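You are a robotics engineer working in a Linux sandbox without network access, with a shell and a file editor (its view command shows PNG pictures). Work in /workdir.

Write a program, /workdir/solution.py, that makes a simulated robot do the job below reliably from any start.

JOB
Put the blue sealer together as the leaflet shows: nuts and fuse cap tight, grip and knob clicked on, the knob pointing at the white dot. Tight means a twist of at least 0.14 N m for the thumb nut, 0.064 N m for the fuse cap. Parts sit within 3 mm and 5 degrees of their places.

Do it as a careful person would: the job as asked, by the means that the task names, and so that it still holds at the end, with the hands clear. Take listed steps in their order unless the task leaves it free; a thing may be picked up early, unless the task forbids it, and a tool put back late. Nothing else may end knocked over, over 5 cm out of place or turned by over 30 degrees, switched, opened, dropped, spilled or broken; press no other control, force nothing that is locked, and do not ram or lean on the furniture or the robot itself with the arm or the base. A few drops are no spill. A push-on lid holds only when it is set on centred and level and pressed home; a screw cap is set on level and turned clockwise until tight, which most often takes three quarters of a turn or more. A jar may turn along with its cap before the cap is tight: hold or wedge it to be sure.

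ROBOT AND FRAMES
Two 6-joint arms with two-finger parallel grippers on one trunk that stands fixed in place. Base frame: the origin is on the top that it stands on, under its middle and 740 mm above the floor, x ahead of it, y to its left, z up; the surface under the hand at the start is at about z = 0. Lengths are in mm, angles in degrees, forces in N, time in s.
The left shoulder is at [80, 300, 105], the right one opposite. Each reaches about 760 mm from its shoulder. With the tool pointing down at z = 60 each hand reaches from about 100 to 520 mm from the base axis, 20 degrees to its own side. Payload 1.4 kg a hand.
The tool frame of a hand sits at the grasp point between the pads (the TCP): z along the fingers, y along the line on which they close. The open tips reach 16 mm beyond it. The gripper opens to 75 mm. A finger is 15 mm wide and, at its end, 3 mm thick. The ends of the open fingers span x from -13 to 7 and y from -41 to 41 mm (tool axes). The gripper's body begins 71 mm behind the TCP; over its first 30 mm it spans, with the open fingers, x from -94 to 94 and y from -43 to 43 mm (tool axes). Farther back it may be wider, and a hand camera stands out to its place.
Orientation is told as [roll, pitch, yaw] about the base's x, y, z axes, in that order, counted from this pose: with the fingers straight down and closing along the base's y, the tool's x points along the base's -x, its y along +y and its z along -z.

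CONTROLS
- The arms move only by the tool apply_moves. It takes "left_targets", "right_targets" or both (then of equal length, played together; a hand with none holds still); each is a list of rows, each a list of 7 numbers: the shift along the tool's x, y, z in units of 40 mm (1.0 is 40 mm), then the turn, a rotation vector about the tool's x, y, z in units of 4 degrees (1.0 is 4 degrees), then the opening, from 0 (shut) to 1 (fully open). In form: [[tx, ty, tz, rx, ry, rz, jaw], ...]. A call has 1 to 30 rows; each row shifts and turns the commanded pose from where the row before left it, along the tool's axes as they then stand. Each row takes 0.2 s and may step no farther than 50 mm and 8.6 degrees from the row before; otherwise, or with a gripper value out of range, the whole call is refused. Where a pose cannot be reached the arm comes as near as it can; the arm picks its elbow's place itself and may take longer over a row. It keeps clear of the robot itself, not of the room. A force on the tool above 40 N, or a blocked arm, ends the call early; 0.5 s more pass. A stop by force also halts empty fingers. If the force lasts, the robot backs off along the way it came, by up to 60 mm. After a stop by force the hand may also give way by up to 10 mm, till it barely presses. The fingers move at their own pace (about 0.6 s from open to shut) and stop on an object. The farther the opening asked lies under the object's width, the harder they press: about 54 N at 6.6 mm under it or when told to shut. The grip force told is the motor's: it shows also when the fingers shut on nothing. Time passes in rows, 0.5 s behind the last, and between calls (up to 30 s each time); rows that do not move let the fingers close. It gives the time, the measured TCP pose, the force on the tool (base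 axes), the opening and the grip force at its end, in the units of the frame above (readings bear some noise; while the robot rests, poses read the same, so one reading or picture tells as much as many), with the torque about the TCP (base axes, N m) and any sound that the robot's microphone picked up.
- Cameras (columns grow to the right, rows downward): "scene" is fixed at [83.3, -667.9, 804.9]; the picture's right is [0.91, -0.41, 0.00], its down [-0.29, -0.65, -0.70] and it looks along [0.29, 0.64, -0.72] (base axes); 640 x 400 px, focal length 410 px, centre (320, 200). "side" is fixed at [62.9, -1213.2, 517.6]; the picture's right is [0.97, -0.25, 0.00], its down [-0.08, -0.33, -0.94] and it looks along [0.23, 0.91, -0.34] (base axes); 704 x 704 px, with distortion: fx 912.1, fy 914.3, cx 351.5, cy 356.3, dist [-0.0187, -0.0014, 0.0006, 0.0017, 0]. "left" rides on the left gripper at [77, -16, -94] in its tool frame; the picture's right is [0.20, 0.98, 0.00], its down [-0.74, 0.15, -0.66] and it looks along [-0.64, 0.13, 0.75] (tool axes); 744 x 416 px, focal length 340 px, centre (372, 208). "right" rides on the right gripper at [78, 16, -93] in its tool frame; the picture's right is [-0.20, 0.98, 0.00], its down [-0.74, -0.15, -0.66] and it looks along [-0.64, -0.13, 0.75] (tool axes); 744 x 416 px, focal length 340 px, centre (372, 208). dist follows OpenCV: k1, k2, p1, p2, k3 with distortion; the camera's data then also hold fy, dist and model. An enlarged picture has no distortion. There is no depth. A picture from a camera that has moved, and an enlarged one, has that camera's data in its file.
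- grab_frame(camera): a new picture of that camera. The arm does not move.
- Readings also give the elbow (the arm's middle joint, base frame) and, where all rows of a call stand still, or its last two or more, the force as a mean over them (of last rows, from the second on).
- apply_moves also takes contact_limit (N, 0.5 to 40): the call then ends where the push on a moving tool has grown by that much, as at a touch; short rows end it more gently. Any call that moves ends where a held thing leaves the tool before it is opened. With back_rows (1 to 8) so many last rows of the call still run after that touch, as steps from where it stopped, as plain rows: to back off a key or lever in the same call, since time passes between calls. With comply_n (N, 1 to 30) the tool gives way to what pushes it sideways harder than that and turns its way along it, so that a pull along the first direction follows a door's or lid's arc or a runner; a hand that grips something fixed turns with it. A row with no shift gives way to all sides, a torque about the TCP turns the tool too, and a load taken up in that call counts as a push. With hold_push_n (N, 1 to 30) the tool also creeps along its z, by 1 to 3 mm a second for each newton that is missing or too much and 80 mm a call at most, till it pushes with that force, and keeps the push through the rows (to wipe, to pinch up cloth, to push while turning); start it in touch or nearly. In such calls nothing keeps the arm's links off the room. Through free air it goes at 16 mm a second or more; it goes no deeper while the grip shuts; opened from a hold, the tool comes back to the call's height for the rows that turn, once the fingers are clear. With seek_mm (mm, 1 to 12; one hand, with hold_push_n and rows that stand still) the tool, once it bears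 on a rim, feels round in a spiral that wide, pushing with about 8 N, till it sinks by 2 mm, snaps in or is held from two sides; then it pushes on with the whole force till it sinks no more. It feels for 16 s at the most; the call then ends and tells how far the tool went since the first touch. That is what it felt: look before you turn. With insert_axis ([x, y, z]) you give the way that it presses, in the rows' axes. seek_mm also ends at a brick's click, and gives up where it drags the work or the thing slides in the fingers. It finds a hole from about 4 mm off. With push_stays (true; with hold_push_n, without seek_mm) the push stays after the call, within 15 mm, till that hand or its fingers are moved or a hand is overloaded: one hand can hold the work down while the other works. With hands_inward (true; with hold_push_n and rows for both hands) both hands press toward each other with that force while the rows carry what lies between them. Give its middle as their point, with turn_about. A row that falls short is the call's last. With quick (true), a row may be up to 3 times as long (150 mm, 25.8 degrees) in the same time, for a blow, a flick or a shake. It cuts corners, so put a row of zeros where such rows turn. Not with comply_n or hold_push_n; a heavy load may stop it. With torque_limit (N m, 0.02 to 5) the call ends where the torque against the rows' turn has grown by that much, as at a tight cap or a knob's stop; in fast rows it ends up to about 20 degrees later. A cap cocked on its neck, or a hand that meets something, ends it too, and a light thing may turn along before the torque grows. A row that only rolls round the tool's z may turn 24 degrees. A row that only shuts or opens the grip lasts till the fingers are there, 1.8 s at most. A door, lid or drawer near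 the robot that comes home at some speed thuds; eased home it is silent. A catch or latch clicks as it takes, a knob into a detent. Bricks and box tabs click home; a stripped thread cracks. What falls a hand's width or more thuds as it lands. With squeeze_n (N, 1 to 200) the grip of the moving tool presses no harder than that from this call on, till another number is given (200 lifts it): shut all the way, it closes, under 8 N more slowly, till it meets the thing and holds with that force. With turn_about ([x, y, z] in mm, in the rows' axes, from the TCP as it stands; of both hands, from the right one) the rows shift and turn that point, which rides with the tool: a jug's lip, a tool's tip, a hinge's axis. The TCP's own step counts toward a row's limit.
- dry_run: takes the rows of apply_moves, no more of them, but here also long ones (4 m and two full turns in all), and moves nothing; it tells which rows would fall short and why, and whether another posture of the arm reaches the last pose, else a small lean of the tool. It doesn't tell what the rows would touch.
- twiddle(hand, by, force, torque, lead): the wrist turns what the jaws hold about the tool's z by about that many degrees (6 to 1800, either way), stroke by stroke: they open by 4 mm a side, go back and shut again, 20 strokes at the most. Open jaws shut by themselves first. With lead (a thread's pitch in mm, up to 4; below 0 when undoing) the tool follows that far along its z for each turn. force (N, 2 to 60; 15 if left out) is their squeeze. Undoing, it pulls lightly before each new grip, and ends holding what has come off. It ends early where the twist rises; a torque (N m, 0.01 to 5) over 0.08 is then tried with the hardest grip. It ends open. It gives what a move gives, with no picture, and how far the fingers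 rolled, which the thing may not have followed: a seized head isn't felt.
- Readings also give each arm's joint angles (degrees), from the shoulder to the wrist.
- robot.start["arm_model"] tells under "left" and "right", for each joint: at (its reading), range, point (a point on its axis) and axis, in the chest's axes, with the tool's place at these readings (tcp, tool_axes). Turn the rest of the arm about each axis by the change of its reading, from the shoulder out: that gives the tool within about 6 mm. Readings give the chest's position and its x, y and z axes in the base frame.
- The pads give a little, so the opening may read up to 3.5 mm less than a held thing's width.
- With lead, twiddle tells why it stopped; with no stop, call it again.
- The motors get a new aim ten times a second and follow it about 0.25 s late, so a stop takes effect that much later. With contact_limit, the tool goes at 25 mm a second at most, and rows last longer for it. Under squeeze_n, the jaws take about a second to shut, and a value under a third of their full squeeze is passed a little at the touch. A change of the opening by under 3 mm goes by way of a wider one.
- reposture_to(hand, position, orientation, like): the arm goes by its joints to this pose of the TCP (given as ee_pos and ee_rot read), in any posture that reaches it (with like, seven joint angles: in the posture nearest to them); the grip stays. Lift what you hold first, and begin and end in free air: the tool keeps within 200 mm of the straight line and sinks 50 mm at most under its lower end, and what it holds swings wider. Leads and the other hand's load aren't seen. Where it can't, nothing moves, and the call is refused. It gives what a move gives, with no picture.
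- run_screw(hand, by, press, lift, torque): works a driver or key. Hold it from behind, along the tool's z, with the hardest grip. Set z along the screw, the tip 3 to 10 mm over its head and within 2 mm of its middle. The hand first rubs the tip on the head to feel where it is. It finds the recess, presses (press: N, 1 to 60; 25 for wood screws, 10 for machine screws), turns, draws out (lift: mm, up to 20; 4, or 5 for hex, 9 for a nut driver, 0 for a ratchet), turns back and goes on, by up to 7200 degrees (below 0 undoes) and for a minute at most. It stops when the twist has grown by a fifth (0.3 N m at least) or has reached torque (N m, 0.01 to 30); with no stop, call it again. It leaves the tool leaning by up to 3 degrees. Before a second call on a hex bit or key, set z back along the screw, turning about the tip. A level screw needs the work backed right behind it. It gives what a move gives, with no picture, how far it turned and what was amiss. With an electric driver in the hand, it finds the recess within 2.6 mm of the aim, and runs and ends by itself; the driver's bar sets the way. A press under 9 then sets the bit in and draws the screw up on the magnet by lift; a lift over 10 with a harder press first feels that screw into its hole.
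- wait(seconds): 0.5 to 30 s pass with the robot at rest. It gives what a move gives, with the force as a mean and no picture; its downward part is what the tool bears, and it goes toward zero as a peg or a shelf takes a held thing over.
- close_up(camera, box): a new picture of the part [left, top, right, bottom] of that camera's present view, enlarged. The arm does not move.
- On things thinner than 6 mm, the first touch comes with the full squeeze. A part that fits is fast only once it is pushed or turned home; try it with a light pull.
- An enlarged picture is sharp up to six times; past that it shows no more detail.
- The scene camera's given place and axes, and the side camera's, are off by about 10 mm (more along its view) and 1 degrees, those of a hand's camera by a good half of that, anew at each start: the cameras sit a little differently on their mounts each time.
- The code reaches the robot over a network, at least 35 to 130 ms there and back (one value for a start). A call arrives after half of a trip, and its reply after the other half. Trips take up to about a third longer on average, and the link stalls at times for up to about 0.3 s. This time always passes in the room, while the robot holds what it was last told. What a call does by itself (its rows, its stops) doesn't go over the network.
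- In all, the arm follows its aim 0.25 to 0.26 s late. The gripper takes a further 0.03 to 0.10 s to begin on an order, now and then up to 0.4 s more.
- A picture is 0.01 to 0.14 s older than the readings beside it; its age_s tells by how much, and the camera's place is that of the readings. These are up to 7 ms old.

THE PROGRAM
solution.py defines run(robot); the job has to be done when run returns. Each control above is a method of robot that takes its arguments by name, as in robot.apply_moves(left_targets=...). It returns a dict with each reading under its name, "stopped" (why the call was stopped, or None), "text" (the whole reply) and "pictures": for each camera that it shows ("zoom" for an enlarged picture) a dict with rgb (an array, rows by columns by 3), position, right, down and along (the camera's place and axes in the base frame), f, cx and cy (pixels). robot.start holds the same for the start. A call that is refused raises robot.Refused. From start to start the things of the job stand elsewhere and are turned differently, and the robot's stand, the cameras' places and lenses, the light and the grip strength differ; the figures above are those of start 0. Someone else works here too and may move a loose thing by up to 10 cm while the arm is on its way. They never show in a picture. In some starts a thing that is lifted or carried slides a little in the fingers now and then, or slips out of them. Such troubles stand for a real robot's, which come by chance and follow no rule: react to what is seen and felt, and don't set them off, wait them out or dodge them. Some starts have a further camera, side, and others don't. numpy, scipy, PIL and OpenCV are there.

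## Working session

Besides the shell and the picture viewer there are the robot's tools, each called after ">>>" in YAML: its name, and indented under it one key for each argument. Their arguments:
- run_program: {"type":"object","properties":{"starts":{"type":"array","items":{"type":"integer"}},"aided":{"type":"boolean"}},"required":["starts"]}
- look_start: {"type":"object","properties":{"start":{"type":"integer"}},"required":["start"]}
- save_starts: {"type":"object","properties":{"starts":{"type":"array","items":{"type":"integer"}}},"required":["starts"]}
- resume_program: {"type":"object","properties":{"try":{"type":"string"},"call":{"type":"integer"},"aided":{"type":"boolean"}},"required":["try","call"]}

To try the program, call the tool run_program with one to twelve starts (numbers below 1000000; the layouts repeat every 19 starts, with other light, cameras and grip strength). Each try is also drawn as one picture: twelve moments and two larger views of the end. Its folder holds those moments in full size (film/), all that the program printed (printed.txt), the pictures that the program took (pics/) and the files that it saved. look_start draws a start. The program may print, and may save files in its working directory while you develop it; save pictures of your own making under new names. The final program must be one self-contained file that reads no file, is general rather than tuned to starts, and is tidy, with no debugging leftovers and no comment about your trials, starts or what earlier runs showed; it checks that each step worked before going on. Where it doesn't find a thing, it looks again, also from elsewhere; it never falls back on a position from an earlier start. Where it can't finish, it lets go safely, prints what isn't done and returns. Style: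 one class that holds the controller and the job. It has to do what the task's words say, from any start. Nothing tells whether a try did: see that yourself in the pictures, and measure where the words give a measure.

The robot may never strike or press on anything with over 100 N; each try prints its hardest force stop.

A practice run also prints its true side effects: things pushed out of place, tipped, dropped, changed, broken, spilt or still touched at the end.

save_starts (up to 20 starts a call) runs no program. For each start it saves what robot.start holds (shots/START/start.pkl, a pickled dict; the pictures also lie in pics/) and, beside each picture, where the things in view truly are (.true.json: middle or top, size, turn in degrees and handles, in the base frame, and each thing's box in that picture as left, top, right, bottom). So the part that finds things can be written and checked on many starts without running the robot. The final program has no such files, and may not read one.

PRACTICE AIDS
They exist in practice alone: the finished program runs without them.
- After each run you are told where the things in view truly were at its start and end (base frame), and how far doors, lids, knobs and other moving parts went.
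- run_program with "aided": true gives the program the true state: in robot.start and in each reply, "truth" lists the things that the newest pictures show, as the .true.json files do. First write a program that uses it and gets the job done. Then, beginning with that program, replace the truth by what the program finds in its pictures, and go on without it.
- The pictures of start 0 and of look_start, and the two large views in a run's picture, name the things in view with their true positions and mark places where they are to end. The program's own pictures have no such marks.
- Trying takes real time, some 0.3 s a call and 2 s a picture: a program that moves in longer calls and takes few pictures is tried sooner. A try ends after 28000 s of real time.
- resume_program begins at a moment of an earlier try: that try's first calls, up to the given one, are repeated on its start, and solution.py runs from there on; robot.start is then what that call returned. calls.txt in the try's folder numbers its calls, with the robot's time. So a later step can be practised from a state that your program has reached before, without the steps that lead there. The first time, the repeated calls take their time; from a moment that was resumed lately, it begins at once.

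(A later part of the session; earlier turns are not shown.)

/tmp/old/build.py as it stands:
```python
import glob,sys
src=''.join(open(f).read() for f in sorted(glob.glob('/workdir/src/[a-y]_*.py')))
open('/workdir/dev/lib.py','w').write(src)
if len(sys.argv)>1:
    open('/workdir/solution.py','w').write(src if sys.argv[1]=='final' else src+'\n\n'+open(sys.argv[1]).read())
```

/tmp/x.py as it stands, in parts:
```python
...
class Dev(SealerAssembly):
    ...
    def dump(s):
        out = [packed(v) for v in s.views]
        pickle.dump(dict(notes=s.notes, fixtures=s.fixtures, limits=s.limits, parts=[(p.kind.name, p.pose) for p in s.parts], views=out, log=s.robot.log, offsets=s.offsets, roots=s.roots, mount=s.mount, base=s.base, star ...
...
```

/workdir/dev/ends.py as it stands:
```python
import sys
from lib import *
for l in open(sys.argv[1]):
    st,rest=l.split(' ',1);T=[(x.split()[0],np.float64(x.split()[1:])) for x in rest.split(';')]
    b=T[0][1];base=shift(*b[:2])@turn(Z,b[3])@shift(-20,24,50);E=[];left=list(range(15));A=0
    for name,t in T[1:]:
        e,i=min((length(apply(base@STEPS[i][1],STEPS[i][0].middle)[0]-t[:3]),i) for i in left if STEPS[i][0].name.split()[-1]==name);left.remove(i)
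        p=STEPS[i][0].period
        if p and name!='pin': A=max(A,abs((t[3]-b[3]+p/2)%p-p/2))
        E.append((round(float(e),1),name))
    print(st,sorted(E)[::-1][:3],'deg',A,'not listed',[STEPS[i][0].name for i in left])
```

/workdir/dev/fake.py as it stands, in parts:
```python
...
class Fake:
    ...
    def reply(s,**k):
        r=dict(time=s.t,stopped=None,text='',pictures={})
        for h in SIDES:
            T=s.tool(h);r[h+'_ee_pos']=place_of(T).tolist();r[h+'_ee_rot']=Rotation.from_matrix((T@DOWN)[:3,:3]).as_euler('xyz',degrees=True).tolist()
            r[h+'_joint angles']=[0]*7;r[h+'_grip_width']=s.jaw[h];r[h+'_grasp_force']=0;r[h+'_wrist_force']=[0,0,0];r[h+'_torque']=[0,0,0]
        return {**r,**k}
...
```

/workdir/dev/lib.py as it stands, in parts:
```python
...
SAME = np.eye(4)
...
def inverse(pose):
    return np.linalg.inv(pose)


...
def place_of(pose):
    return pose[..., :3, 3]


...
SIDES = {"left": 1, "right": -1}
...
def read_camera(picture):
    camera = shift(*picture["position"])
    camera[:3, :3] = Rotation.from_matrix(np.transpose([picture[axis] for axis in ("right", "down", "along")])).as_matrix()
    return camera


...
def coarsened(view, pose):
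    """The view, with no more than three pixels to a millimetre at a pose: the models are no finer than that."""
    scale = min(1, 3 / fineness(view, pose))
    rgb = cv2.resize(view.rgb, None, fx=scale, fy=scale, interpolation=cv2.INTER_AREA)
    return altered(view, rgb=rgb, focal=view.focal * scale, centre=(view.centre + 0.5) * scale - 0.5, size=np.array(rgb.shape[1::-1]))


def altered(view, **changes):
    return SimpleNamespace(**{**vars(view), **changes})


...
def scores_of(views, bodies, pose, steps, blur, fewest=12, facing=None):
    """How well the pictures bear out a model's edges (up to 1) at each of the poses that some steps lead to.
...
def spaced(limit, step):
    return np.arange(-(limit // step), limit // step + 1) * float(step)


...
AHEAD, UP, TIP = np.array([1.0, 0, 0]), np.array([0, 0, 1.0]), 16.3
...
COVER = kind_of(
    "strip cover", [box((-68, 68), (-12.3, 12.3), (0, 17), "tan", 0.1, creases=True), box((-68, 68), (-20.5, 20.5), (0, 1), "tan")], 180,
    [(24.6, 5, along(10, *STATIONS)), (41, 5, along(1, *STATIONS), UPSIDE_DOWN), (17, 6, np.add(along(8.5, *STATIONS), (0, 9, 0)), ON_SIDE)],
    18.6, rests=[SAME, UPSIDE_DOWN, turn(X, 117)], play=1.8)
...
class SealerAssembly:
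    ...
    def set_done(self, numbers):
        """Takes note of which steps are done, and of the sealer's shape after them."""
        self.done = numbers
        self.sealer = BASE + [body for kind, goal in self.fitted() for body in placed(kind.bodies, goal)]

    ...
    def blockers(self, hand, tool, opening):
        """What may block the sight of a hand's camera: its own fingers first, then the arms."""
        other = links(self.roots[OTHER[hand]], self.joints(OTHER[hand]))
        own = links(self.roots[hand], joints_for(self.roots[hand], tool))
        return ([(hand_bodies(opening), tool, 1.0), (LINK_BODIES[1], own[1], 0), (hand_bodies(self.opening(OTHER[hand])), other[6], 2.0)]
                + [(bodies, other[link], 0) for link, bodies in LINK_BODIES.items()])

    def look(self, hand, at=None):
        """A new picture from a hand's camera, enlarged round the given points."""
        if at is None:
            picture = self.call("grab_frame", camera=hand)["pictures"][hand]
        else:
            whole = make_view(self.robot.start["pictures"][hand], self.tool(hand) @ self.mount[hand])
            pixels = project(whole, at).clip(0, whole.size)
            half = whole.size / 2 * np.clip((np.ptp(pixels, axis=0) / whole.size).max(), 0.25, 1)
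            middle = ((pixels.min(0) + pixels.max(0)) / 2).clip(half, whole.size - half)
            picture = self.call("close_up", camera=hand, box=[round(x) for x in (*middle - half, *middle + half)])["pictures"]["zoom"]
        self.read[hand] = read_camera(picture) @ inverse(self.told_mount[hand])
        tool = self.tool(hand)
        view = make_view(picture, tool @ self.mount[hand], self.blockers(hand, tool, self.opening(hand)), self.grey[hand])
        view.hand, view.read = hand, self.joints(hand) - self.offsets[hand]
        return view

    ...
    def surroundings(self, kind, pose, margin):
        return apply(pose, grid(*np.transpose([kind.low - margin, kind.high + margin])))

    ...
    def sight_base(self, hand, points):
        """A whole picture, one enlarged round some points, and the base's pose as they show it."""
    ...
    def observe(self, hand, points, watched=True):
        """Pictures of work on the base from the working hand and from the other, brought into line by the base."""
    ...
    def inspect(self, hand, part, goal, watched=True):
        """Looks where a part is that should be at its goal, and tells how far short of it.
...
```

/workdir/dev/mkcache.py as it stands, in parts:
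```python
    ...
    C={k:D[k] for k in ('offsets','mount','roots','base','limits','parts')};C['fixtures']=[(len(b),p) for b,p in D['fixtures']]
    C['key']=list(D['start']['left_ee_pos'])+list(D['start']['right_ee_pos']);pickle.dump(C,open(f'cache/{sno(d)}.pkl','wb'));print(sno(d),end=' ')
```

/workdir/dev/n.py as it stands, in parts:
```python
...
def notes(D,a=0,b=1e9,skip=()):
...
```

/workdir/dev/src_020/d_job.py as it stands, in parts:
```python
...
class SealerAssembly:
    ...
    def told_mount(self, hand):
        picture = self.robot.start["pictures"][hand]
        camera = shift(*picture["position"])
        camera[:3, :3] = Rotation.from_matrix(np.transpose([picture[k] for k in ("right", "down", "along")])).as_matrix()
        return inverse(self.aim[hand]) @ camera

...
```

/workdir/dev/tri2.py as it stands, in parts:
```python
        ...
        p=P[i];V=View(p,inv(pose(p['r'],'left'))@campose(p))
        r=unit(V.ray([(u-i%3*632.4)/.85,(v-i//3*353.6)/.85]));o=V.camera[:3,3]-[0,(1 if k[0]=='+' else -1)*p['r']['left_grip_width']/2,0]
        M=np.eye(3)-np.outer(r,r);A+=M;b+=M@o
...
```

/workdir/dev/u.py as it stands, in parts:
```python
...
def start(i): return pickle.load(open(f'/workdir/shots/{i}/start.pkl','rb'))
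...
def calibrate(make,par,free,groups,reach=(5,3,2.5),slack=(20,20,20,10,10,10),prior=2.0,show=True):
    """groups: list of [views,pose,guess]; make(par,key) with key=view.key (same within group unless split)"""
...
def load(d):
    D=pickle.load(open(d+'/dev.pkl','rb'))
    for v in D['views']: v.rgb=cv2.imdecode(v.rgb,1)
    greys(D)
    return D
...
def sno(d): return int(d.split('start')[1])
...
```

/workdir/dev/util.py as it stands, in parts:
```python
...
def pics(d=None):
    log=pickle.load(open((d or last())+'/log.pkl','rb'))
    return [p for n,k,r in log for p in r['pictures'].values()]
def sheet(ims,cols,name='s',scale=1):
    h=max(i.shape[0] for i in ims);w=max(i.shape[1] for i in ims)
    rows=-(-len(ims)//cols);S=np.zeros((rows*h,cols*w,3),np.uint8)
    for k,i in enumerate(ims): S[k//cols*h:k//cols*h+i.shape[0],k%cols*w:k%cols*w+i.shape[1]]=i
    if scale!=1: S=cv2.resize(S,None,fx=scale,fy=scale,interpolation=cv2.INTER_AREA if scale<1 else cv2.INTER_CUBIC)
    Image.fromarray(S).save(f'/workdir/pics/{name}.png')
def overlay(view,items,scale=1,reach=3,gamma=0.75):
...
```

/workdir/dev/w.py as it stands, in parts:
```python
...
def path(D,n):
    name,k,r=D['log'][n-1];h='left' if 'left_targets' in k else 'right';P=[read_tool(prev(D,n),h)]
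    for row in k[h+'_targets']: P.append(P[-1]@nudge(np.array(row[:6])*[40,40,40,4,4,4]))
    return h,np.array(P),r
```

```bash
cd /workdir/dev; export OMP_NUM_THREADS=1; cat build.py; cat > rp.py <<'EOF'
from u import *
import os
def num(f): return int(f.split('/')[-1].split('_')[0])
def picture(f):
    p=json.load(open(f[:-4]+'.json'));p['rgb']=np.array(Image.open(f).convert('RGB'));return p
class Replay(SealerAssembly):
    def __init__(s,d):
        class R: start=start(sno(d))
        super().__init__(R);s.reply=dict(s.reply)
        s.files=sorted([f for f in glob.glob(d+'/pics/*.png') if num(f)>0],key=num);s.at=0;s.notes=[]
    def note(s,*w): s.notes.append(w)
    def go(s,*a,**k): pass
    def play(s,*a,**k): pass
    def grip(s,*a,**k): pass
    def vantage(s,hand,points,*a,**k): return np.zeros(6),np.zeros(len(points))
    def call(s,control,camera,**k):
        f=s.files[s.at];s.at+=1;s.n=num(f)
        assert f.endswith(('zoom' if control=='close_up' else camera)+'.png'),(f,control,camera)
        return {'pictures':{'zoom':picture(f),camera:picture(f)}}
    def look(s,*a,**k):
        v=super().look(*a,**k);v.n=s.n;return v
    def seek(s,n):
        s.at=[num(f) for f in s.files].index(n)
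        for f in s.files[s.at:s.at+4][::-1]:
            h=f[:-4].split('_')[-1]
            if h in SIDES: s.read[h]=read_camera(picture(f))@inverse(s.told_mount[h])
        return s.files[s.at][:-4].split('_')[-1]
def replay(d):
    s=Replay(d);f=f'/tmp/cal_{os.path.basename(d)}.pkl'
    if os.path.exists(f): s.offsets,s.mount,s.roots,s.base=pickle.load(open(f,'rb'))
    else:
        s.calibrate();pickle.dump((s.offsets,s.mount,s.roots,s.base),open(f,'wb'))
    return s
EOF
cat > t101.py <<'EOF'
from rp import *
s=replay('/workdir/runs/029_start101');s.set_done([0,1,2,3]);s.parts=s.parts[4:];ims=[]
b0=s.base
for n in (773,778,783,788,794,799,807):
    s.reply['left_grip_width']=23 if n<807 else 75
    h=s.seek(n);p=s.parts[0];s.notes=[]
    s.inspect(h,p,SAME)
    for w in s.notes: print(n,w[0],*[np.round(x,2) for x in (w[1:3] if w[0]=='base' else (w[2],w[3],w[-1]))], place_of(inverse(b0)@w[4]) if w[0]=='base' else '')
    if n in(788,799,807):
        h=s.seek(n);V=s.observe(h,s.surroundings(COVER,s.base,14))
        for v in V[1::2]: ims.append(overlay(altered(v,blockers=v.blockers[:-1]),[(COVER.bodies,s.notes[2][5]),(s.sealer,s.base)]))
sheet(ims,2)
EOF
grep -n "def sheet" -A12 util.py; python t101.py
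```

```text
import glob,sys,re
src=''.join(open(f).read() for f in sorted(glob.glob('/workdir/src/[a-y]_*.py')))
open('/workdir/dev/lib.py','w').write(src)
def final(src):
    src=src.replace('    def note(self, *words):\n        pass\n\n','')
    return ''.join(l for l in src.splitlines(True) if not l.lstrip().startswith('self.note('))
if len(sys.argv)>1:
    open('/workdir/solution.py','w').write(final(src) if sys.argv[1]=='final' else src+'\n\n'+open(sys.argv[1]).read())
8:def sheet(ims,cols,name='s',scale=1):
9-    h=max(i.shape[0] for i in ims);w=max(i.shape[1] for i in ims)
10-    rows=-(-len(ims)//cols);S=np.zeros((rows*h,cols*w,3),np.uint8)
11-    for k,i in enumerate(ims): S[k//cols*h:k//cols*h+i.shape[0],k%cols*w:k%cols*w+i.shape[1]]=i
12-    if scale!=1: S=cv2.resize(S,None,fx=scale,fy=scale,interpolation=cv2.INTER_AREA if scale<1 else cv2.INTER_CUBIC)
13-    Image.fromarray(S).save(f'/workdir/pics/{name}.png')
14-def overlay(view,items,scale=1,reach=3,gamma=0.75):
15-    from vis import Outline
16-    im=(255*(view.rgb/255)**gamma).astype(np.uint8)
17-    if scale!=1: im=cv2.resize(im,None,fx=scale,fy=scale,interpolation=cv2.INTER_CUBIC)
18-    for solids,pose in items:
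19-        o=Outline(view,solids,pose,reach)
20-        if not len(o.points): continueTraceback (most recent call last):
  File "/workdir/dev/t101.py", line 2, in <module>
    s=replay('/workdir/runs/029_start101');s.set_done([0,1,2,3]);s.parts=s.parts[4:];ims=[]
  File "/workdir/dev/rp.py", line 32, in replay
    s.calibrate();pickle.dump((s.offsets,s.mount,s.roots,s.base),open(f,'wb'))
    ~~~~~~~~~~~^^
  File "/workdir/dev/lib.py", line 1368, in calibrate
    views.append(self.look(hand))
                 ~~~~~~~~~^^^^^^
  File "/workdir/dev/rp.py", line 21, in look
    v=super().look(*a,**k);v.n=s.n;return v
  File "/workdir/dev/lib.py", line 1206, in look
    picture = self.call("grab_frame", camera=hand)["pictures"][hand]
              ~~~~~~~~~^^^^^^^^^^^^^^^^^^^^^^^^^^^
  File "/workdir/dev/rp.py", line 18, in call
    assert f.endswith(('zoom' if control=='close_up' else camera)+'.png'),(f,control,camera)
           ~~~~~~~~~~^^^^^^^^^^^^^^^^^^^^^^^^^^^^^^^^^^^^^^^^^^^^^^^^^^^^
AssertionError: ('/workdir/runs/029_start101/pics/038_left.png', 'grab_frame', 'right')
```

```bash
cd /workdir/dev; export OMP_NUM_THREADS=1; sed -i 's/    def go(s,\*a,\*\*k): pass/    def go(s,h,g):\n        if g is PARKED: s.read[h]=tool_at(ROOTS[h],g-s.offsets[h])/' rp.py; time python t101.py
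```

```text
773 base 0.86 [-0.61 -1.47  0.77 -0.14 -0.51  0.49] [-0.61 -1.47  0.77]
773 base 0.72 [-0.17  1.51 -0.63 -0.34 -0.19 -0.63] [-0.8   0.03 -0.63]
773 inspect 0.56 [-1.65  0.81  8.91 -0.17  0.74  0.01] [0.5  0.45] 
778 base 0.94 [ 0.18 -0.07  0.94 -0.16 -0.47 -0.15] [-0.43 -1.54  0.94]
778 base 0.89 [-0.32  1.62 -0.65 -0.31 -0.21 -0.52] [-0.76  0.08 -0.65]
778 inspect 0.84 [ 0.33  1.44 13.15 -0.07 -0.04  0.11] [0.88 0.84] 
783 base 0.94 [ 0.68 -0.66  0.71 -0.07 -0.57 -0.05] [ 0.25 -2.19  0.71]
783 base 0.89 [-0.95  2.32 -0.57 -0.32 -0.22 -0.47] [-0.72  0.12 -0.57]
783 inspect 0.91 [ 0.21  1.25  4.74 -0.03 -0.04 -0.05] [0.89 0.84] 
788 base 0.93 [ 0.62 -0.67  0.44 -0.16 -0.51 -0.13] [ 0.87 -2.86  0.44]
788 base 0.89 [-1.58  2.91 -0.62 -0.34 -0.21 -0.33] [-0.71  0.04 -0.62]
788 inspect 0.91 [ 0.2   1.35  5.25  0.4  -0.32  0.19] [0.89 0.82] 
794 base 0.92 [-1.6   1.79  0.72 -0.13 -0.48  0.23] [-0.74 -1.07  0.72]
794 base 0.9 [ 0.12  0.66 -0.61 -0.36 -0.19 -0.59] [-0.62 -0.41 -0.61]
794 inspect 0.9 [ 0.46 -0.3   0.85  0.12  0.05 -0.17] [0.93 0.82] 
799 base 0.93 [-0.38 -0.13  0.37 -0.11 -0.59  0.1 ] [-1.11 -1.2   0.37]
799 base 0.89 [ 0.39  0.83 -0.61 -0.36 -0.19 -0.68] [-0.73 -0.37 -0.61]
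799 inspect 0.9 [ 0.98  0.16  0.65  0.19 -0.05 -0.08] [0.92 0.8 ] 
807 base 0.95 [ 0.11  0.21  1.09 -0.18 -0.58 -0.01] [-1.02 -0.99  1.09]
807 base 0.9 [ 0.4   0.5  -0.56 -0.33 -0.17 -0.66] [-0.62 -0.48 -0.56]
807 inspect 0.92 [ 1.24  0.27 -0.02  0.91  0.   -0.25] [0.91 0.89] 
real	0m18.497s
user	0m17.750s
sys	0m0.751s
```

View /workdir/pics/s.png

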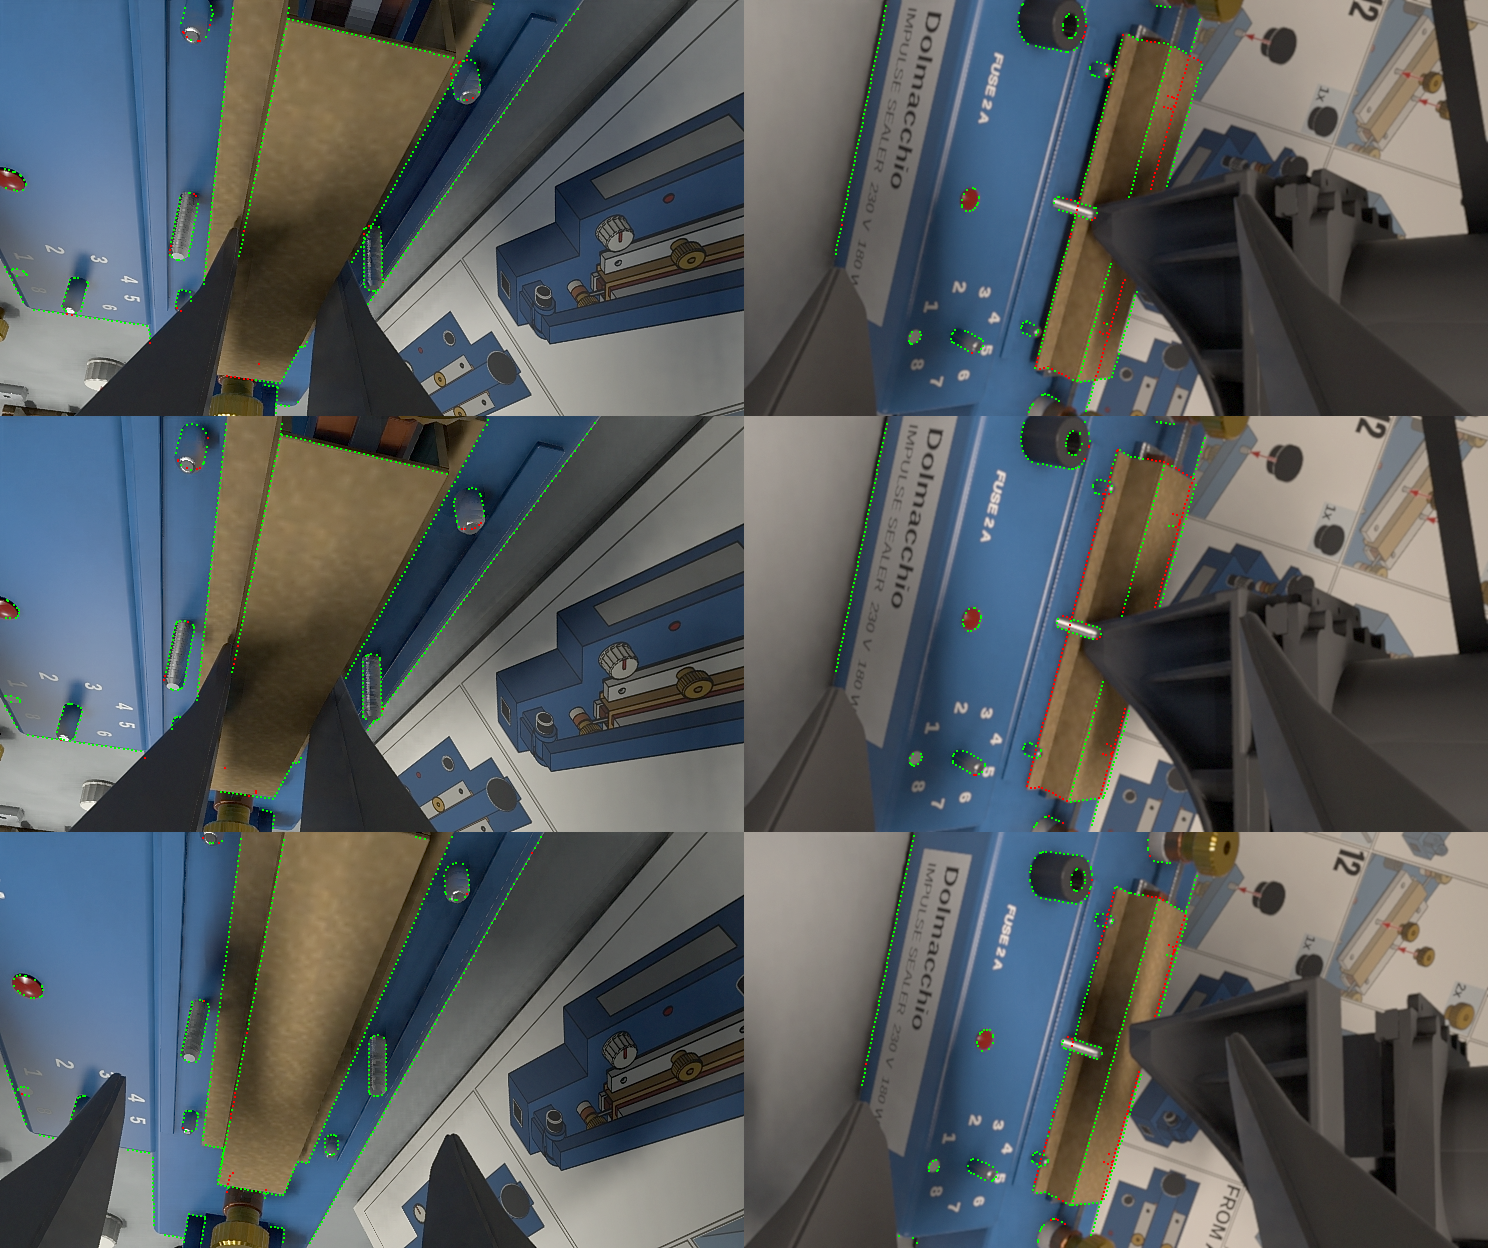

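```bash
cd /workdir/dev; export OMP_NUM_THREADS=1; cat > t102.py <<'EOF'
from rp import *
from multiprocessing import Pool
d=sys.argv[1];first=int(sys.argv[2])
s=replay(d);s.set_done([0,1,2,3]);s.parts=s.parts[4:];b0=s.base
ns=[num(f) for f,g in zip(s.files,s.files[1:]) if num(f)>=first and 'zoom' not in f and 'zoom' in g and num(g)==num(f)+1]
def job(n):
    s.base=b0;h=s.seek(n);s.notes=[]
    try: V,b=s.sight_base(h,s.surroundings(COVER,s.base,14))
    except Setback: return f'{n} {h} nobase'
    xs=spaced(14,0.5);sc=scores_of([coarsened(v,b) for v in V],COVER.bodies[:1],b,np.outer(xs,np.eye(6)[0]),1.2,10,AHEAD)
    return f'{n} {h[0]} b{s.notes[0][1]:.2f} x={xs[sc.argmax()]:.1f}({sc.max():.2f})'
with Pool(8) as p: print('; '.join(p.map(job,ns)))
EOF
nproc; time python t102.py /workdir/runs/029_start101 807
```

```text
1
807 l b0.93 x=2.0(0.80); 809 r b0.75 x=0.5(0.81); 829 r b0.67 x=-11.5(0.12); 831 l b0.72 x=1.0(0.75); 839 r b0.71 x=2.5(0.28); 841 l b0.70 x=1.0(0.69); 849 r b0.71 x=2.5(0.23); 851 l b0.70 x=1.0(0.72); 855 r b0.72 x=2.5(0.25); 857 l b0.70 x=1.0(0.72); 860 r b0.72 x=1.5(0.22); 862 l b0.69 x=1.0(0.68); 866 r b0.72 x=-2.5(0.17); 868 l b0.64 x=2.5(0.64); 876 r b0.89 x=3.0(0.95); 878 l b0.69 x=2.5(0.64); 920 r b0.51 x=3.0(0.39); 922 l b0.83 x=3.0(0.66); 926 r b0.47 x=3.0(0.39); 928 l b0.81 x=2.5(0.39); 935 r b0.48 x=3.0(0.39); 937 l b0.80 x=3.0(0.60); 940 r b0.48 x=3.0(0.39); 942 l b0.77 x=3.0(0.53); 948 r b0.47 x=3.5(0.41); 950 l b0.79 x=3.0(0.56); 953 r b0.47 x=3.5(0.40); 955 l b0.80 x=3.0(0.59); 959 r b0.49 x=3.5(0.40); 961 l b0.72 x=3.0(0.49); 968 r b0.59 x=2.5(0.48); 970 l b0.77 x=2.5(0.72); 991 l b0.46 x=2.5(0.90); 993 r b0.58 x=3.0(0.43); 1000 l b0.47 x=2.5(0.83); 1002 r b0.59 x=3.0(0.44); 1005 l b0.47 x=2.0(0.85); 1007 r b0.59 x=3.0(0.41); 1012 l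 b0.44 x=3.0(0.87); 1014 r b0.63 x=3.0(0.40); 1017 l b0.42 x=3.5(0.84); 1019 r b0.58 x=3.0(0.43); 1026 l b0.48 x=2.0(0.91); 1028 r b0.58 x=3.0(0.40); 1033 right nobase; 1156 right nobase; 1176 r b0.54 x=10.0(0.62); 1178 l b0.75 x=10.0(0.42); 1183 r b0.51 x=10.5(0.38); 1185 l b0.78 x=10.0(0.43); 1188 r b0.50 x=10.5(0.54); 1190 l b0.71 x=10.0(0.42); 1197 r b0.52 x=10.5(0.32); 1199 l b0.73 x=10.0(0.41); 1204 r b0.51 x=10.0(0.80); 1275 r b0.61 x=1.0(0.47); 1292 l b0.69 x=9.5(0.28); 1294 r b0.65 x=9.5(0.50); 1300 l b0.78 x=-5.0(0.27); 1302 r b0.64 x=9.0(0.37); 1306 l b0.75 x=-7.0(0.32); 1309 l b0.68 x=-7.0(0.26); 1316 l b0.83 x=-7.0(0.28); 1318 r b0.69 x=9.0(0.51); 1338 r b0.44 x=9.0(0.87); 1340 l b0.87 x=7.0(0.58); 1344 right nobase; 1346 l b0.70 x=7.5(0.61); 1350 right nobase; 1352 l b0.72 x=7.0(0.56); 1355 right nobase; 1357 l b0.69 x=7.0(0.73); 1360 right nobase; 1362 l b0.60 x=9.0(0.67); 1371 r b0.58 x=9.5(0.69); 1373 l b0.78 x=7.0(0.58); 1392 r b0.59 x=-4.5(0.32); 1394 l b0.69 x=5.5(0.25); 1403 r b0.59 x=-11.0(0.28); 1405 l b0.67 x=5.5(0.27); 1409 r b0.59 x=-11.0(0.26); 1411 l b0.61 x=10.5(0.38); 1414 r b0.55 x=9.5(0.27); 1417 r b0.53 x=9.5(0.43); 1424 r b0.59 x=9.5(0.68); 1426 l b0.59 x=6.5(0.29); 1431 l b0.71 x=9.5(0.32); 1484 left nobase; 1500 r b0.41 x=14.0(0.06); 1502 l b0.65 x=9.5(0.56); 1510 r b0.40 x=10.0(0.04); 1512 l b0.64 x=9.5(0.53); 1515 r b0.41 x=9.0(0.03); 1517 l b0.65 x=9.5(0.52); 1525 r b0.41 x=6.5(-0.01); 1527 l b0.64 x=9.5(0.56); 1530 right nobase; 1532 l b0.66 x=9.5(0.54); 1536 r b0.40 x=5.5(-0.01); 1538 l b0.66 x=9.5(0.51); 1546 right nobase; 1548 l b0.68 x=9.5(0.50); 1551 r b0.56 x=11.0(0.01); 1553 l b0.67 x=9.5(0.30); 1556 r b0.59 x=14.0(0.00); 1558 l b0.66 x=9.5(0.27); 1561 r b0.56 x=-2.0(-0.00); 1563 l b0.65 x=9.5(0.34); 1570 r b0.48 x=10.0(0.08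); 1572 l b0.66 x=9.0(0.29); 1610 right nobase; 1612 l b0.74 x=-2.5(0.01); 1619 r b0.41 x=9.5(0.73); 1621 l b0.72 x=-4.0(0.01); 1624 r b0.42 x=10.0(0.78); 1626 l b0.73 x=12.5(0.01); 1629 r b0.42 x=10.0(0.74); 1631 l b0.74 x=-11.0(0.01); 1634 r b0.40 x=9.5(0.75); 1636 l b0.75 x=-13.5(0.01); 1640 r b0.41 x=9.5(0.53); 1643 r b0.40 x=9.5(0.43); 1646 right nobase; 1649 r b0.51 x=9.0(0.36); 1652 r b0.52 x=10.0(0.35); 1661 r b0.60 x=9.5(0.19); 1672 r b0.68 x=-2.5(-0.02); 1674 l b0.56 x=9.5(0.06); 1679 l b0.64 x=-7.0(0.02); 1681 r b0.50 x=10.0(0.28); 1722 l b0.47 x=9.5(0.18); 1724 r b0.49 x=7.5(0.22); 1731 l b0.48 x=9.5(0.20); 1733 r b0.48 x=3.5(0.29); 1739 l b0.48 x=9.5(0.22); 1741 r b0.49 x=3.0(0.27); 1744 l b0.48 x=9.5(0.20); 1746 r b0.48 x=3.5(0.30); 1749 l b0.47 x=10.0(0.17); 1755 l b0.49 x=10.0(0.18); 1758 l b0.47 x=10.5(0.16); 1761 l b0.47 x=10.5(0.15); 1767 l b0.53 x=9.0(0.15); 1769 r b0.46 x=3.0(0.27); 1773 r b0.57 x=-3.0(0.18)
real	0m50.535s
user	1m26.075s
sys	0m10.920s
```

```bash
cd /workdir/dev; export OMP_NUM_THREADS=1; cat > t103.py <<'EOF'
from rp import *
from multiprocessing import Pool
def one(d):
    try: s=replay(d)
    except Exception as e: return f'{sno(d)} fail {e}'
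    s.set_done([0,1,2,3,4,5,6]);s.parts=s.parts[4:];b0=s.base
    ns=[num(f) for f,g in zip(s.files,s.files[1:]) if 'zoom' not in f and 'zoom' in g and num(g)==num(f)+1]
    out=[]
    for n in ns[int(len(ns)*.22):int(len(ns)*.85):3]:
        s.base=b0;h=s.seek(n);s.notes=[]
        try: V,b=s.sight_base(h,s.surroundings(COVER,s.base,14))
        except Setback: continue
        if s.notes[0][1]>0.75: b0=b
        xs=spaced(14,0.5);sc=scores_of([coarsened(v,b) for v in V],COVER.bodies[:1],b,np.outer(xs,np.eye(6)[0]),1.2,10,AHEAD)
        if sc.max()>0.58: out.append(f'{n}{h[0]}:{xs[sc.argmax()]:.1f}')
    return f'{sno(d)} '+' '.join(out)
with Pool(3) as p:
    for r in p.imap(one,sorted(glob.glob('/workdir/runs/029_*'))): print(r,flush=True)
EOF
time timeout 400 python t103.py; python ends.py e29.txt | cut -c1-260
```

```text
100 569r:0.5 605r:0.5 629r:0.0 721l:0.0 759l:1.0 839l:0.0 880l:0.5 901l:0.5 1004r:0.5 1019r:0.5 1027l:0.0 1067l:-0.5 1084l:0.0 1154r:0.5 1162l:0.5 1174r:1.0 1427l:0.5
101 788l:3.0 796r:0.0 807l:2.0 831l:1.0 857l:1.0 878l:2.5 955l:3.0 1005l:2.5 1026l:2.5 1156r:9.5 1204r:10.0 1424r:9.5
103 597l:6.5 614l:0.0 624r:1.0 660r:1.0 676r:1.5 790l:1.0 807l:1.0 918l:1.0 938l:1.0 1037l:2.0 1057l:1.0 1065r:2.0 1085r:1.5 1168l:1.0 1192r:2.0 1201l:1.0 1214r:2.0 1284r:1.0 1299r:0.5
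104 655l:6.0 671l:-0.5 682r:0.0 751l:-0.5 960r:0.0 976l:-1.0 985r:0.0 994l:-1.0 1013r:0.0 1027l:0.0 1148l:-0.5 1159r:0.0 1261r:-1.0 1275l:-0.5 1282r:-0.5 1324l:-0.5 1361l:-0.5 1379l:-0.5 1421r:-0.5 1433l:-0.5 1442r:-0.5 1454r:-0.5
105 514r:0.5 552r:0.0 573r:0.0 661l:-1.5 669r:1.0 681r:0.5 695l:-0.5 808r:2.5 816l:0.0 827r:0.5 925l:0.5 933r:0.5 942l:1.5 950l:0.5 980l:0.0 1050r:0.5 1059l:0.0 1066r:0.5 1078r:0.5 1146r:0.0
106 642r:-0.5 746r:0.0 773l:-2.5 818r:0.0 838r:0.0 947l:-0.5 971l:0.0 992l:0.0 1078r:1.0 1089l:0.0 1100r:0.0 1130l:0.0 1156r:1.0 1167l:-0.5 1174r:1.5 1187l:-0.5 1211r:-1.0 1221l:-0.5 1233r:-1.0 1306r:0.5 1323r:0.0 1619r:0.0 1634r:-0.5
107 604l:-1.0 666l:-0.5 705l:-0.5 713r:0.0 725l:0.0 772r:0.0 792r:-0.5 824l:-1.0 831r:0.5 843l:0.0 950l:-0.5 979l:0.0 986r:0.5 1000l:0.0 1085r:1.5 1097l:0.5 1104r:1.0 1116r:1.5 1150r:1.0 1164l:0.0 1188r:0.5 1197l:0.0 1204r:-0.5 1216r:0.5 1320r:0.0 1339r:0.0
108 468l:-1.5 535r:-1.0 567r:-1.0 587r:-1.0 698r:0.0 714r:0.0 728l:-1.0 754r:-1.0 763l:-0.5 770r:1.0 785l:-0.5 907l:-1.0 918r:-0.5 1015r:-1.0 1063l:-3.0 1085l:-2.0 1113l:-1.0 1133l:-1.0 1171l:-1.0 1201r:-1.5 1216r:-1.5
110 517r:0.0 554r:0.0 566l:0.0 672r:0.0 692r:0.0 785l:0.0 804l:0.0 900l:1.0 922l:0.5 942l:0.0 979l:0.0 1026r:0.0 1038r:0.0 1104r:0.0 1166l:0.0
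112 815l:-0.5 825r:-0.5 859r:-0.5 975l:-1.0 987r:0.0 997l:-0.5 1004r:0.0 1018l:-1.0 1130r:0.0 1142l:-0.5 1149r:0.0 1164l:-0.5 1255r:0.0 1263l:-0.5 1275l:-0.5 1316r:-0.5 1366r:0.5 1389l:-0.5 1434r:-0.5 1455r:-0.5 1777r:-0.5 1869r:-0.5
96 478l:-1.5 516r:1.5 535r:0.0 553r:0.5 592r:0.0 604l:0.5 654r:0.5 698r:0.5 746r:0.5 759l:0.0 849l:0.5 877l:0.5 898l:0.5 1014r:0.0 1032r:0.0 1041l:13.5 1139r:0.5 1147l:0.5 1161l:0.5 1221r:0.5 1246r:0.0
97 811r:0.5 850l:0.0 869l:0.0 904l:0.0 926l:0.0 1062r:0.0 1085r:0.0 1106r:0.5 1141l:0.5 1171r:0.0 1182l:0.5 1191r:0.0 1202l:0.0 1300l:2.0 1311r:0.5 1319l:1.5 1328r:0.5 1339l:2.0 1459l:0.0 1466r:1.0 1474l:0.0 1482r:2.5 1495l:0.5 1594l:-0.5 1602r:0.0 1621l:0.0
96 [(1.7, 'element'), (1.6, 'strip'), (1.5, 'grip')] deg 1.0 not listed []
97 [(1.7, 'pin'), (1.6, 'strip'), (1.4, 'strip')] deg 1.0 not listed []
100 [(1.5, 'strip'), (1.5, 'strip'), (1.3, 'cap')] deg 1.0 not listed ['fuse']
101 [(9.8, 'cover'), (1.4, 'strip'), (1.2, 'knob')] deg 0 not listed []
103 [(2.5, 'pin'), (1.5, 'strip'), (1.3, 'strip')] deg 1.0 not listed []
104 [(1.9, 'strip'), (1.2, 'nut'), (1.1, 'strip')] deg 1.0 not listed []
105 [(1.7, 'grip'), (1.4, 'strip'), (1.4, 'nut')] deg 0 not listed []
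106 [(1.6, 'grip'), (1.4, 'strip'), (1.3, 'strip')] deg 1.0 not listed ['fuse']
107 [(1.4, 'cover'), (1.3, 'nut'), (1.3, 'nut')] deg 0 not listed ['clamp strip']
108 [(2.1, 'cover'), (1.5, 'strip'), (1.5, 'nut')] deg 1.0 not listed ['insulating bar', 'fuse']
110 [(1.6, 'strip'), (1.5, 'grip'), (1.3, 'strip')] deg 1.0 not listed []
112 [(1.5, 'pin'), (1.5, 'arm'), (1.4, 'grip')] deg 0 not listed []
real	2m51.161s
user	4m55.535s
sys	0m23.129s
```

```bash
cd /workdir; cat src/f_plan.py
```

```text
    # -------- planning

    def toil(self, hand, tools, lift):
        """How hard it is for a hand to be at each of some poses and to lift from there."""
        toil = strain(hand, tools)
        steep = np.isfinite(toil)
        tools = tools[steep]
        joints = joints_for(self.roots[hand], tools)
        leeway = np.min([self.leeway(hand, joints), self.leeway(hand, joints_for(self.roots[hand], shift(*lift) @ tools))]
                        + [abs(joints - posture).max(1) - 8 for posture in self.refused[hand]], 0)
        toil[steep] += np.where(leeway > 4, (1 - leeway / 20).clip(0) ** 2 + (joints[:, 5] / 150) ** 2, np.inf)
        return toil

    def rate(self, hand, tools, extra, openings, lifts, part):
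        """The costs of some poses of the tool, if the hand keeps clear of all but a part after each of the lifts and when
        drawn back. For a part that has fallen into a corner, the margin round the hand may be given up as a last resort.
        Only the most promising are worked out. After setbacks chance has a say, so that other ways are tried."""
        toil = self.toil(hand, tools, lifts[-1]) + extra + self.random.random(tools.shape[:-2]) * min(self.setbacks / 2, 2)
        costs, ranked = np.full(toil.shape, np.inf), np.argsort(toil, axis=None)[:np.isfinite(toil).sum()]
        for first in range(0, len(ranked), 400):
            some = np.unravel_index(ranked[first:first + 400], toil.shape)
            stations = [shift(*lift) @ tools[some] for lift in lifts] + [shift(*lifts[0]) @ tools[some] @ shift(z=-24)]
            clear = np.min([self.clearance(hand, joints_for(self.roots[hand], poses), np.broadcast_to(openings, toil.shape)[some],
                                           (), [part], PARKED) for poses in stations], 0)
            tight = np.where((clear > -3) & (part is not None and part.fallen), 200 - 20 * clear, np.inf)
            costs[some] = toil[some] + np.where(clear > 0.3, 2 / clear.clip(1), tight)
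            if (costs < 200).sum() > 100:
                break
        return costs

    def options(self, hand, part, pose, lifts, room, extra=0.0):
        """For each grasp, the cost at the best of a part's like poses, with `room` beside the part, and that pose."""
        kind = part.kind
        poses = pose @ kind.turns
        costs = self.rate(hand, poses[:, None] @ kind.grasps, kind.awkward / 2 + extra, kind.widths + 2 * room, lifts, part)
        return costs.min(0), poses[costs.argmin(0)]

    def taking(self, hand, part, pose):
        return self.options(hand, part, pose, np.outer([0, 20], UP), 4)

    def fitting(self, hand, part, goal):
        """The options at a part's goal. The hand's camera has to see the base there, so it should not face away from it.
        On the palm grip the pads should close across the pressure arm, for then they tell exactly where its end is."""
        kind, tools = part.kind, (goal @ part.kind.turns)[:, None] @ part.kind.grasps
        blind = ((tools[..., :3, X] * (BASE_TOP.mean(0) - place_of(tools))).sum(-1) / 90).clip(0)
        blind = 3 * (1 + tools[..., X, X]) if kind is GRIP else blind
        lifts = np.outer([kind.drop, kind.entry + 8], self.base[:3, :3] @ kind.way)
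        return self.options(hand, part, self.base @ goal, lifts, 2, np.where(kind.rough, np.inf, blind))

    def free_spots(self, part, rest):
        """Places on the table, each with a turn, where a part may lie in a rest well clear of all else."""
        kind, middle = part.kind, 0.6 * self.base[1, 3]
        x, y, yaw = self.random.uniform((130, middle - 300, 0), (480, middle + 300, 360), (700, 3)).T
        spots = shift(x, y) @ turn(Z, yaw)
        gaps = self.gaps(apply(spots @ rest, kind.balls[:, :3]), kind.balls[:, 3], [part], floor=False).min(1)
        return spots[(gaps > 22) & (y > self.base[1, 3] - 330)][:200]

    def via_table(self, part, released, rest, before, after):
        """For the best few spots, the options of letting a part go there so that it comes to a rest, and the cost of
        going on from there. `before` and `after` tell what each grasp costs each hand before and after."""
        kind, spots = part.kind, self.free_spots(part, rest)

        def roughly(pose, costs):
            tools, totals = (pose @ kind.turns)[:, None] @ kind.grasps, []
            for hand in SIDES:
                best = np.unravel_index(np.argsort(strain(hand, tools) + costs[hand], axis=None)[:200], tools.shape[:2])
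                totals.append((self.toil(hand, spots[:, None] @ tools[best], 20 * UP) + costs[hand][best[1]]).min(1))
            return np.min(totals, 0)

        there, wanted = roughly(released, before), 5
        for spot in spots[np.argsort(there + roughly(rest, after).clip(0, 30))[:min(14, np.isfinite(there).sum())]]:
            puts = {hand: self.taking(hand, part, spot @ released) for hand in SIDES}
            if any(np.isfinite(before[hand] + puts[hand][0]).any() for hand in SIDES):
                takes = puts if np.allclose(released, rest) else {hand: self.taking(hand, part, spot @ rest) for hand in SIDES}
                onward = min((takes[hand][0] + after[hand]).min() for hand in SIDES)
                yield puts, min(onward, 30)
                wanted -= onward < 30
            if not wanted:
                break

    def meeting(self, hand, part, grasp, other):
        """A low posture in which a hand holds a part by one grasp so that the other hand can take it by another."""
        kind, poses = part.kind, shift(*self.random.uniform((170, -220, 70), (450, 220, 240), (12000, 3)).T)
        poses[:, :3, :3] = Rotation.from_quat(self.random.normal(size=(len(poses), 4))).as_matrix()
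        postures = {who: np.array([joints_for(self.roots[who], poses @ tool @ shift(z=-back)) for back in (0, 55)])
                    for who, tool in ((hand, grasp), (OTHER[hand], other))}
        leeway = np.min([self.leeway(who, joints).min(0) for who, joints in postures.items()], 0)
        over_base = self.gaps(place_of(poses) * [1, 1, 0], 0, self.parts, floor=False) < 60
        load = np.c_[apply(inverse(grasp), kind.balls[:, :3]), kind.balls[:, 3]]
        for i in np.argsort(np.where(leeway > 10, poses[:, Z, 3] - 3 * leeway.clip(0, 25) + 50 * over_base, np.inf))[:min(60, (leeway > 10).sum())]:
            arms = [arm_balls(who, self.roots[who], joints[:1, i], kind.width + 10) for who, joints in postures.items()]
            if apart(*arms[0], arms[1][0][0], arms[1][1])[0] > -1 and all(
                    self.clearance(who, joints[:, i], FULL_OPENING, load if who == hand else (), [part], PARKED).min() > 18
                    for who, joints in postures.items()):
                return postures[hand][0, i]
        return None

    def handover(self, hand, part, costs, onward):
        """The best way for a hand to take a part and pass it to the other, given what each grasp costs either."""
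        kind, pairs = part.kind, []
        turned, second = grid(range(len(kind.turns)), np.flatnonzero(np.isfinite(onward))).astype(int).T
        others = kind.turns[turned] @ kind.grasps[second]
        middles, radii = hand_balls(OTHER[hand], kind.widths[second] + 12)
        for first in np.argsort(costs)[:min(16, np.isfinite(costs).sum())]:
            mine, sizes = hand_balls(hand, kind.widths[first] + 8)
            room = apart(apply(others, middles), radii, apply(kind.squared[first], mine), sizes)
            total = costs[first] + onward[second] + np.where(room > 0.5, 8 / room.clip(1), np.inf)
            pairs += [(total[i], first, i) for i in np.argsort(total)[:3] if np.isfinite(total[i])]
        for cost, first, i in sorted(pairs)[:12]:
            posture = self.meeting(hand, part, kind.squared[first], others[i])
            if posture is not None:
                return SimpleNamespace(cost=cost, grasp=first, posture=posture, turned=kind.turns[turned[i]], second=second[i])
        return None

    def plan(self, parts, goal):
        """Which of some like parts to take next, with which hand and grasp, and where to put it: at its goal or,
        where a new grasp does better, on the table or into the other hand. A round part that has toppled is
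        stood up by tilting the hand, in stages if need be. None if there is no way."""
        kind, plans = parts[0].kind, []
        fits = {hand: self.fitting(hand, parts[0], goal) for hand in SIDES}
        takes = {(part, hand): self.taking(hand, part, part.pose) for part in parts for hand in SIDES}
        toppled = [part for part in parts if part.pose[Z, :3] @ kind.rests[0][Z, :3] < 0.6]
        unsure = toppled if kind is KNOB else []

        def consider(puts, extra, final):
            for (part, hand), (costs, poses) in takes.items():
                total = costs + puts[hand][0] + (np.inf if final and part in unsure else extra)
                best = total.argmin()
                plans.append(SimpleNamespace(cost=total[best], part=part, hand=hand, grasp=best, start=poses[best],
                                             end=puts[hand][1][best], final=final, passing=None))

        consider(fits, 0, True)
        before = {hand: np.min([takes[part, hand][0] for part in parts], 0) for hand in SIDES}
        after = {hand: costs for hand, (costs, _) in fits.items()}
        for released, rest, cost in kind.stopovers[:None if toppled else 1]:
            if min(plan.cost for plan in plans) > cost + 2.5:
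                for puts, onward in self.via_table(parts[0], released, rest, before, after):
                    consider(puts, cost + onward, False)
            tools = (released @ kind.turns)[:, None] @ kind.grasps
            after = {hand: np.minimum(after[hand], 15 + strain(hand, tools).min(0)) for hand in SIDES} if kind is not FUSE else after
        for (part, hand), (costs, poses) in takes.items():
            if kind.long and part in toppled and min(plan.cost for plan in plans) > costs.min() + 9:
                onward, ends = fits[OTHER[hand]]
                spare = np.where(kind.rough, np.inf, 6 + kind.awkward + 3 * (1 + kind.grasps[:, Z, Z]))
                passing = None if kind is PIN else self.handover(hand, part, costs, np.minimum(onward, spare))
                if passing is not None:
                    plans.append(SimpleNamespace(
                        cost=passing.cost + 6, part=part, hand=hand, grasp=passing.grasp, start=poses[passing.grasp],
                        end=ends[passing.second], final=np.isfinite(onward[passing.second]), passing=passing))
        return min((plan for plan in plans if np.isfinite(plan.cost)), key=lambda plan: plan.cost, default=None)
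```

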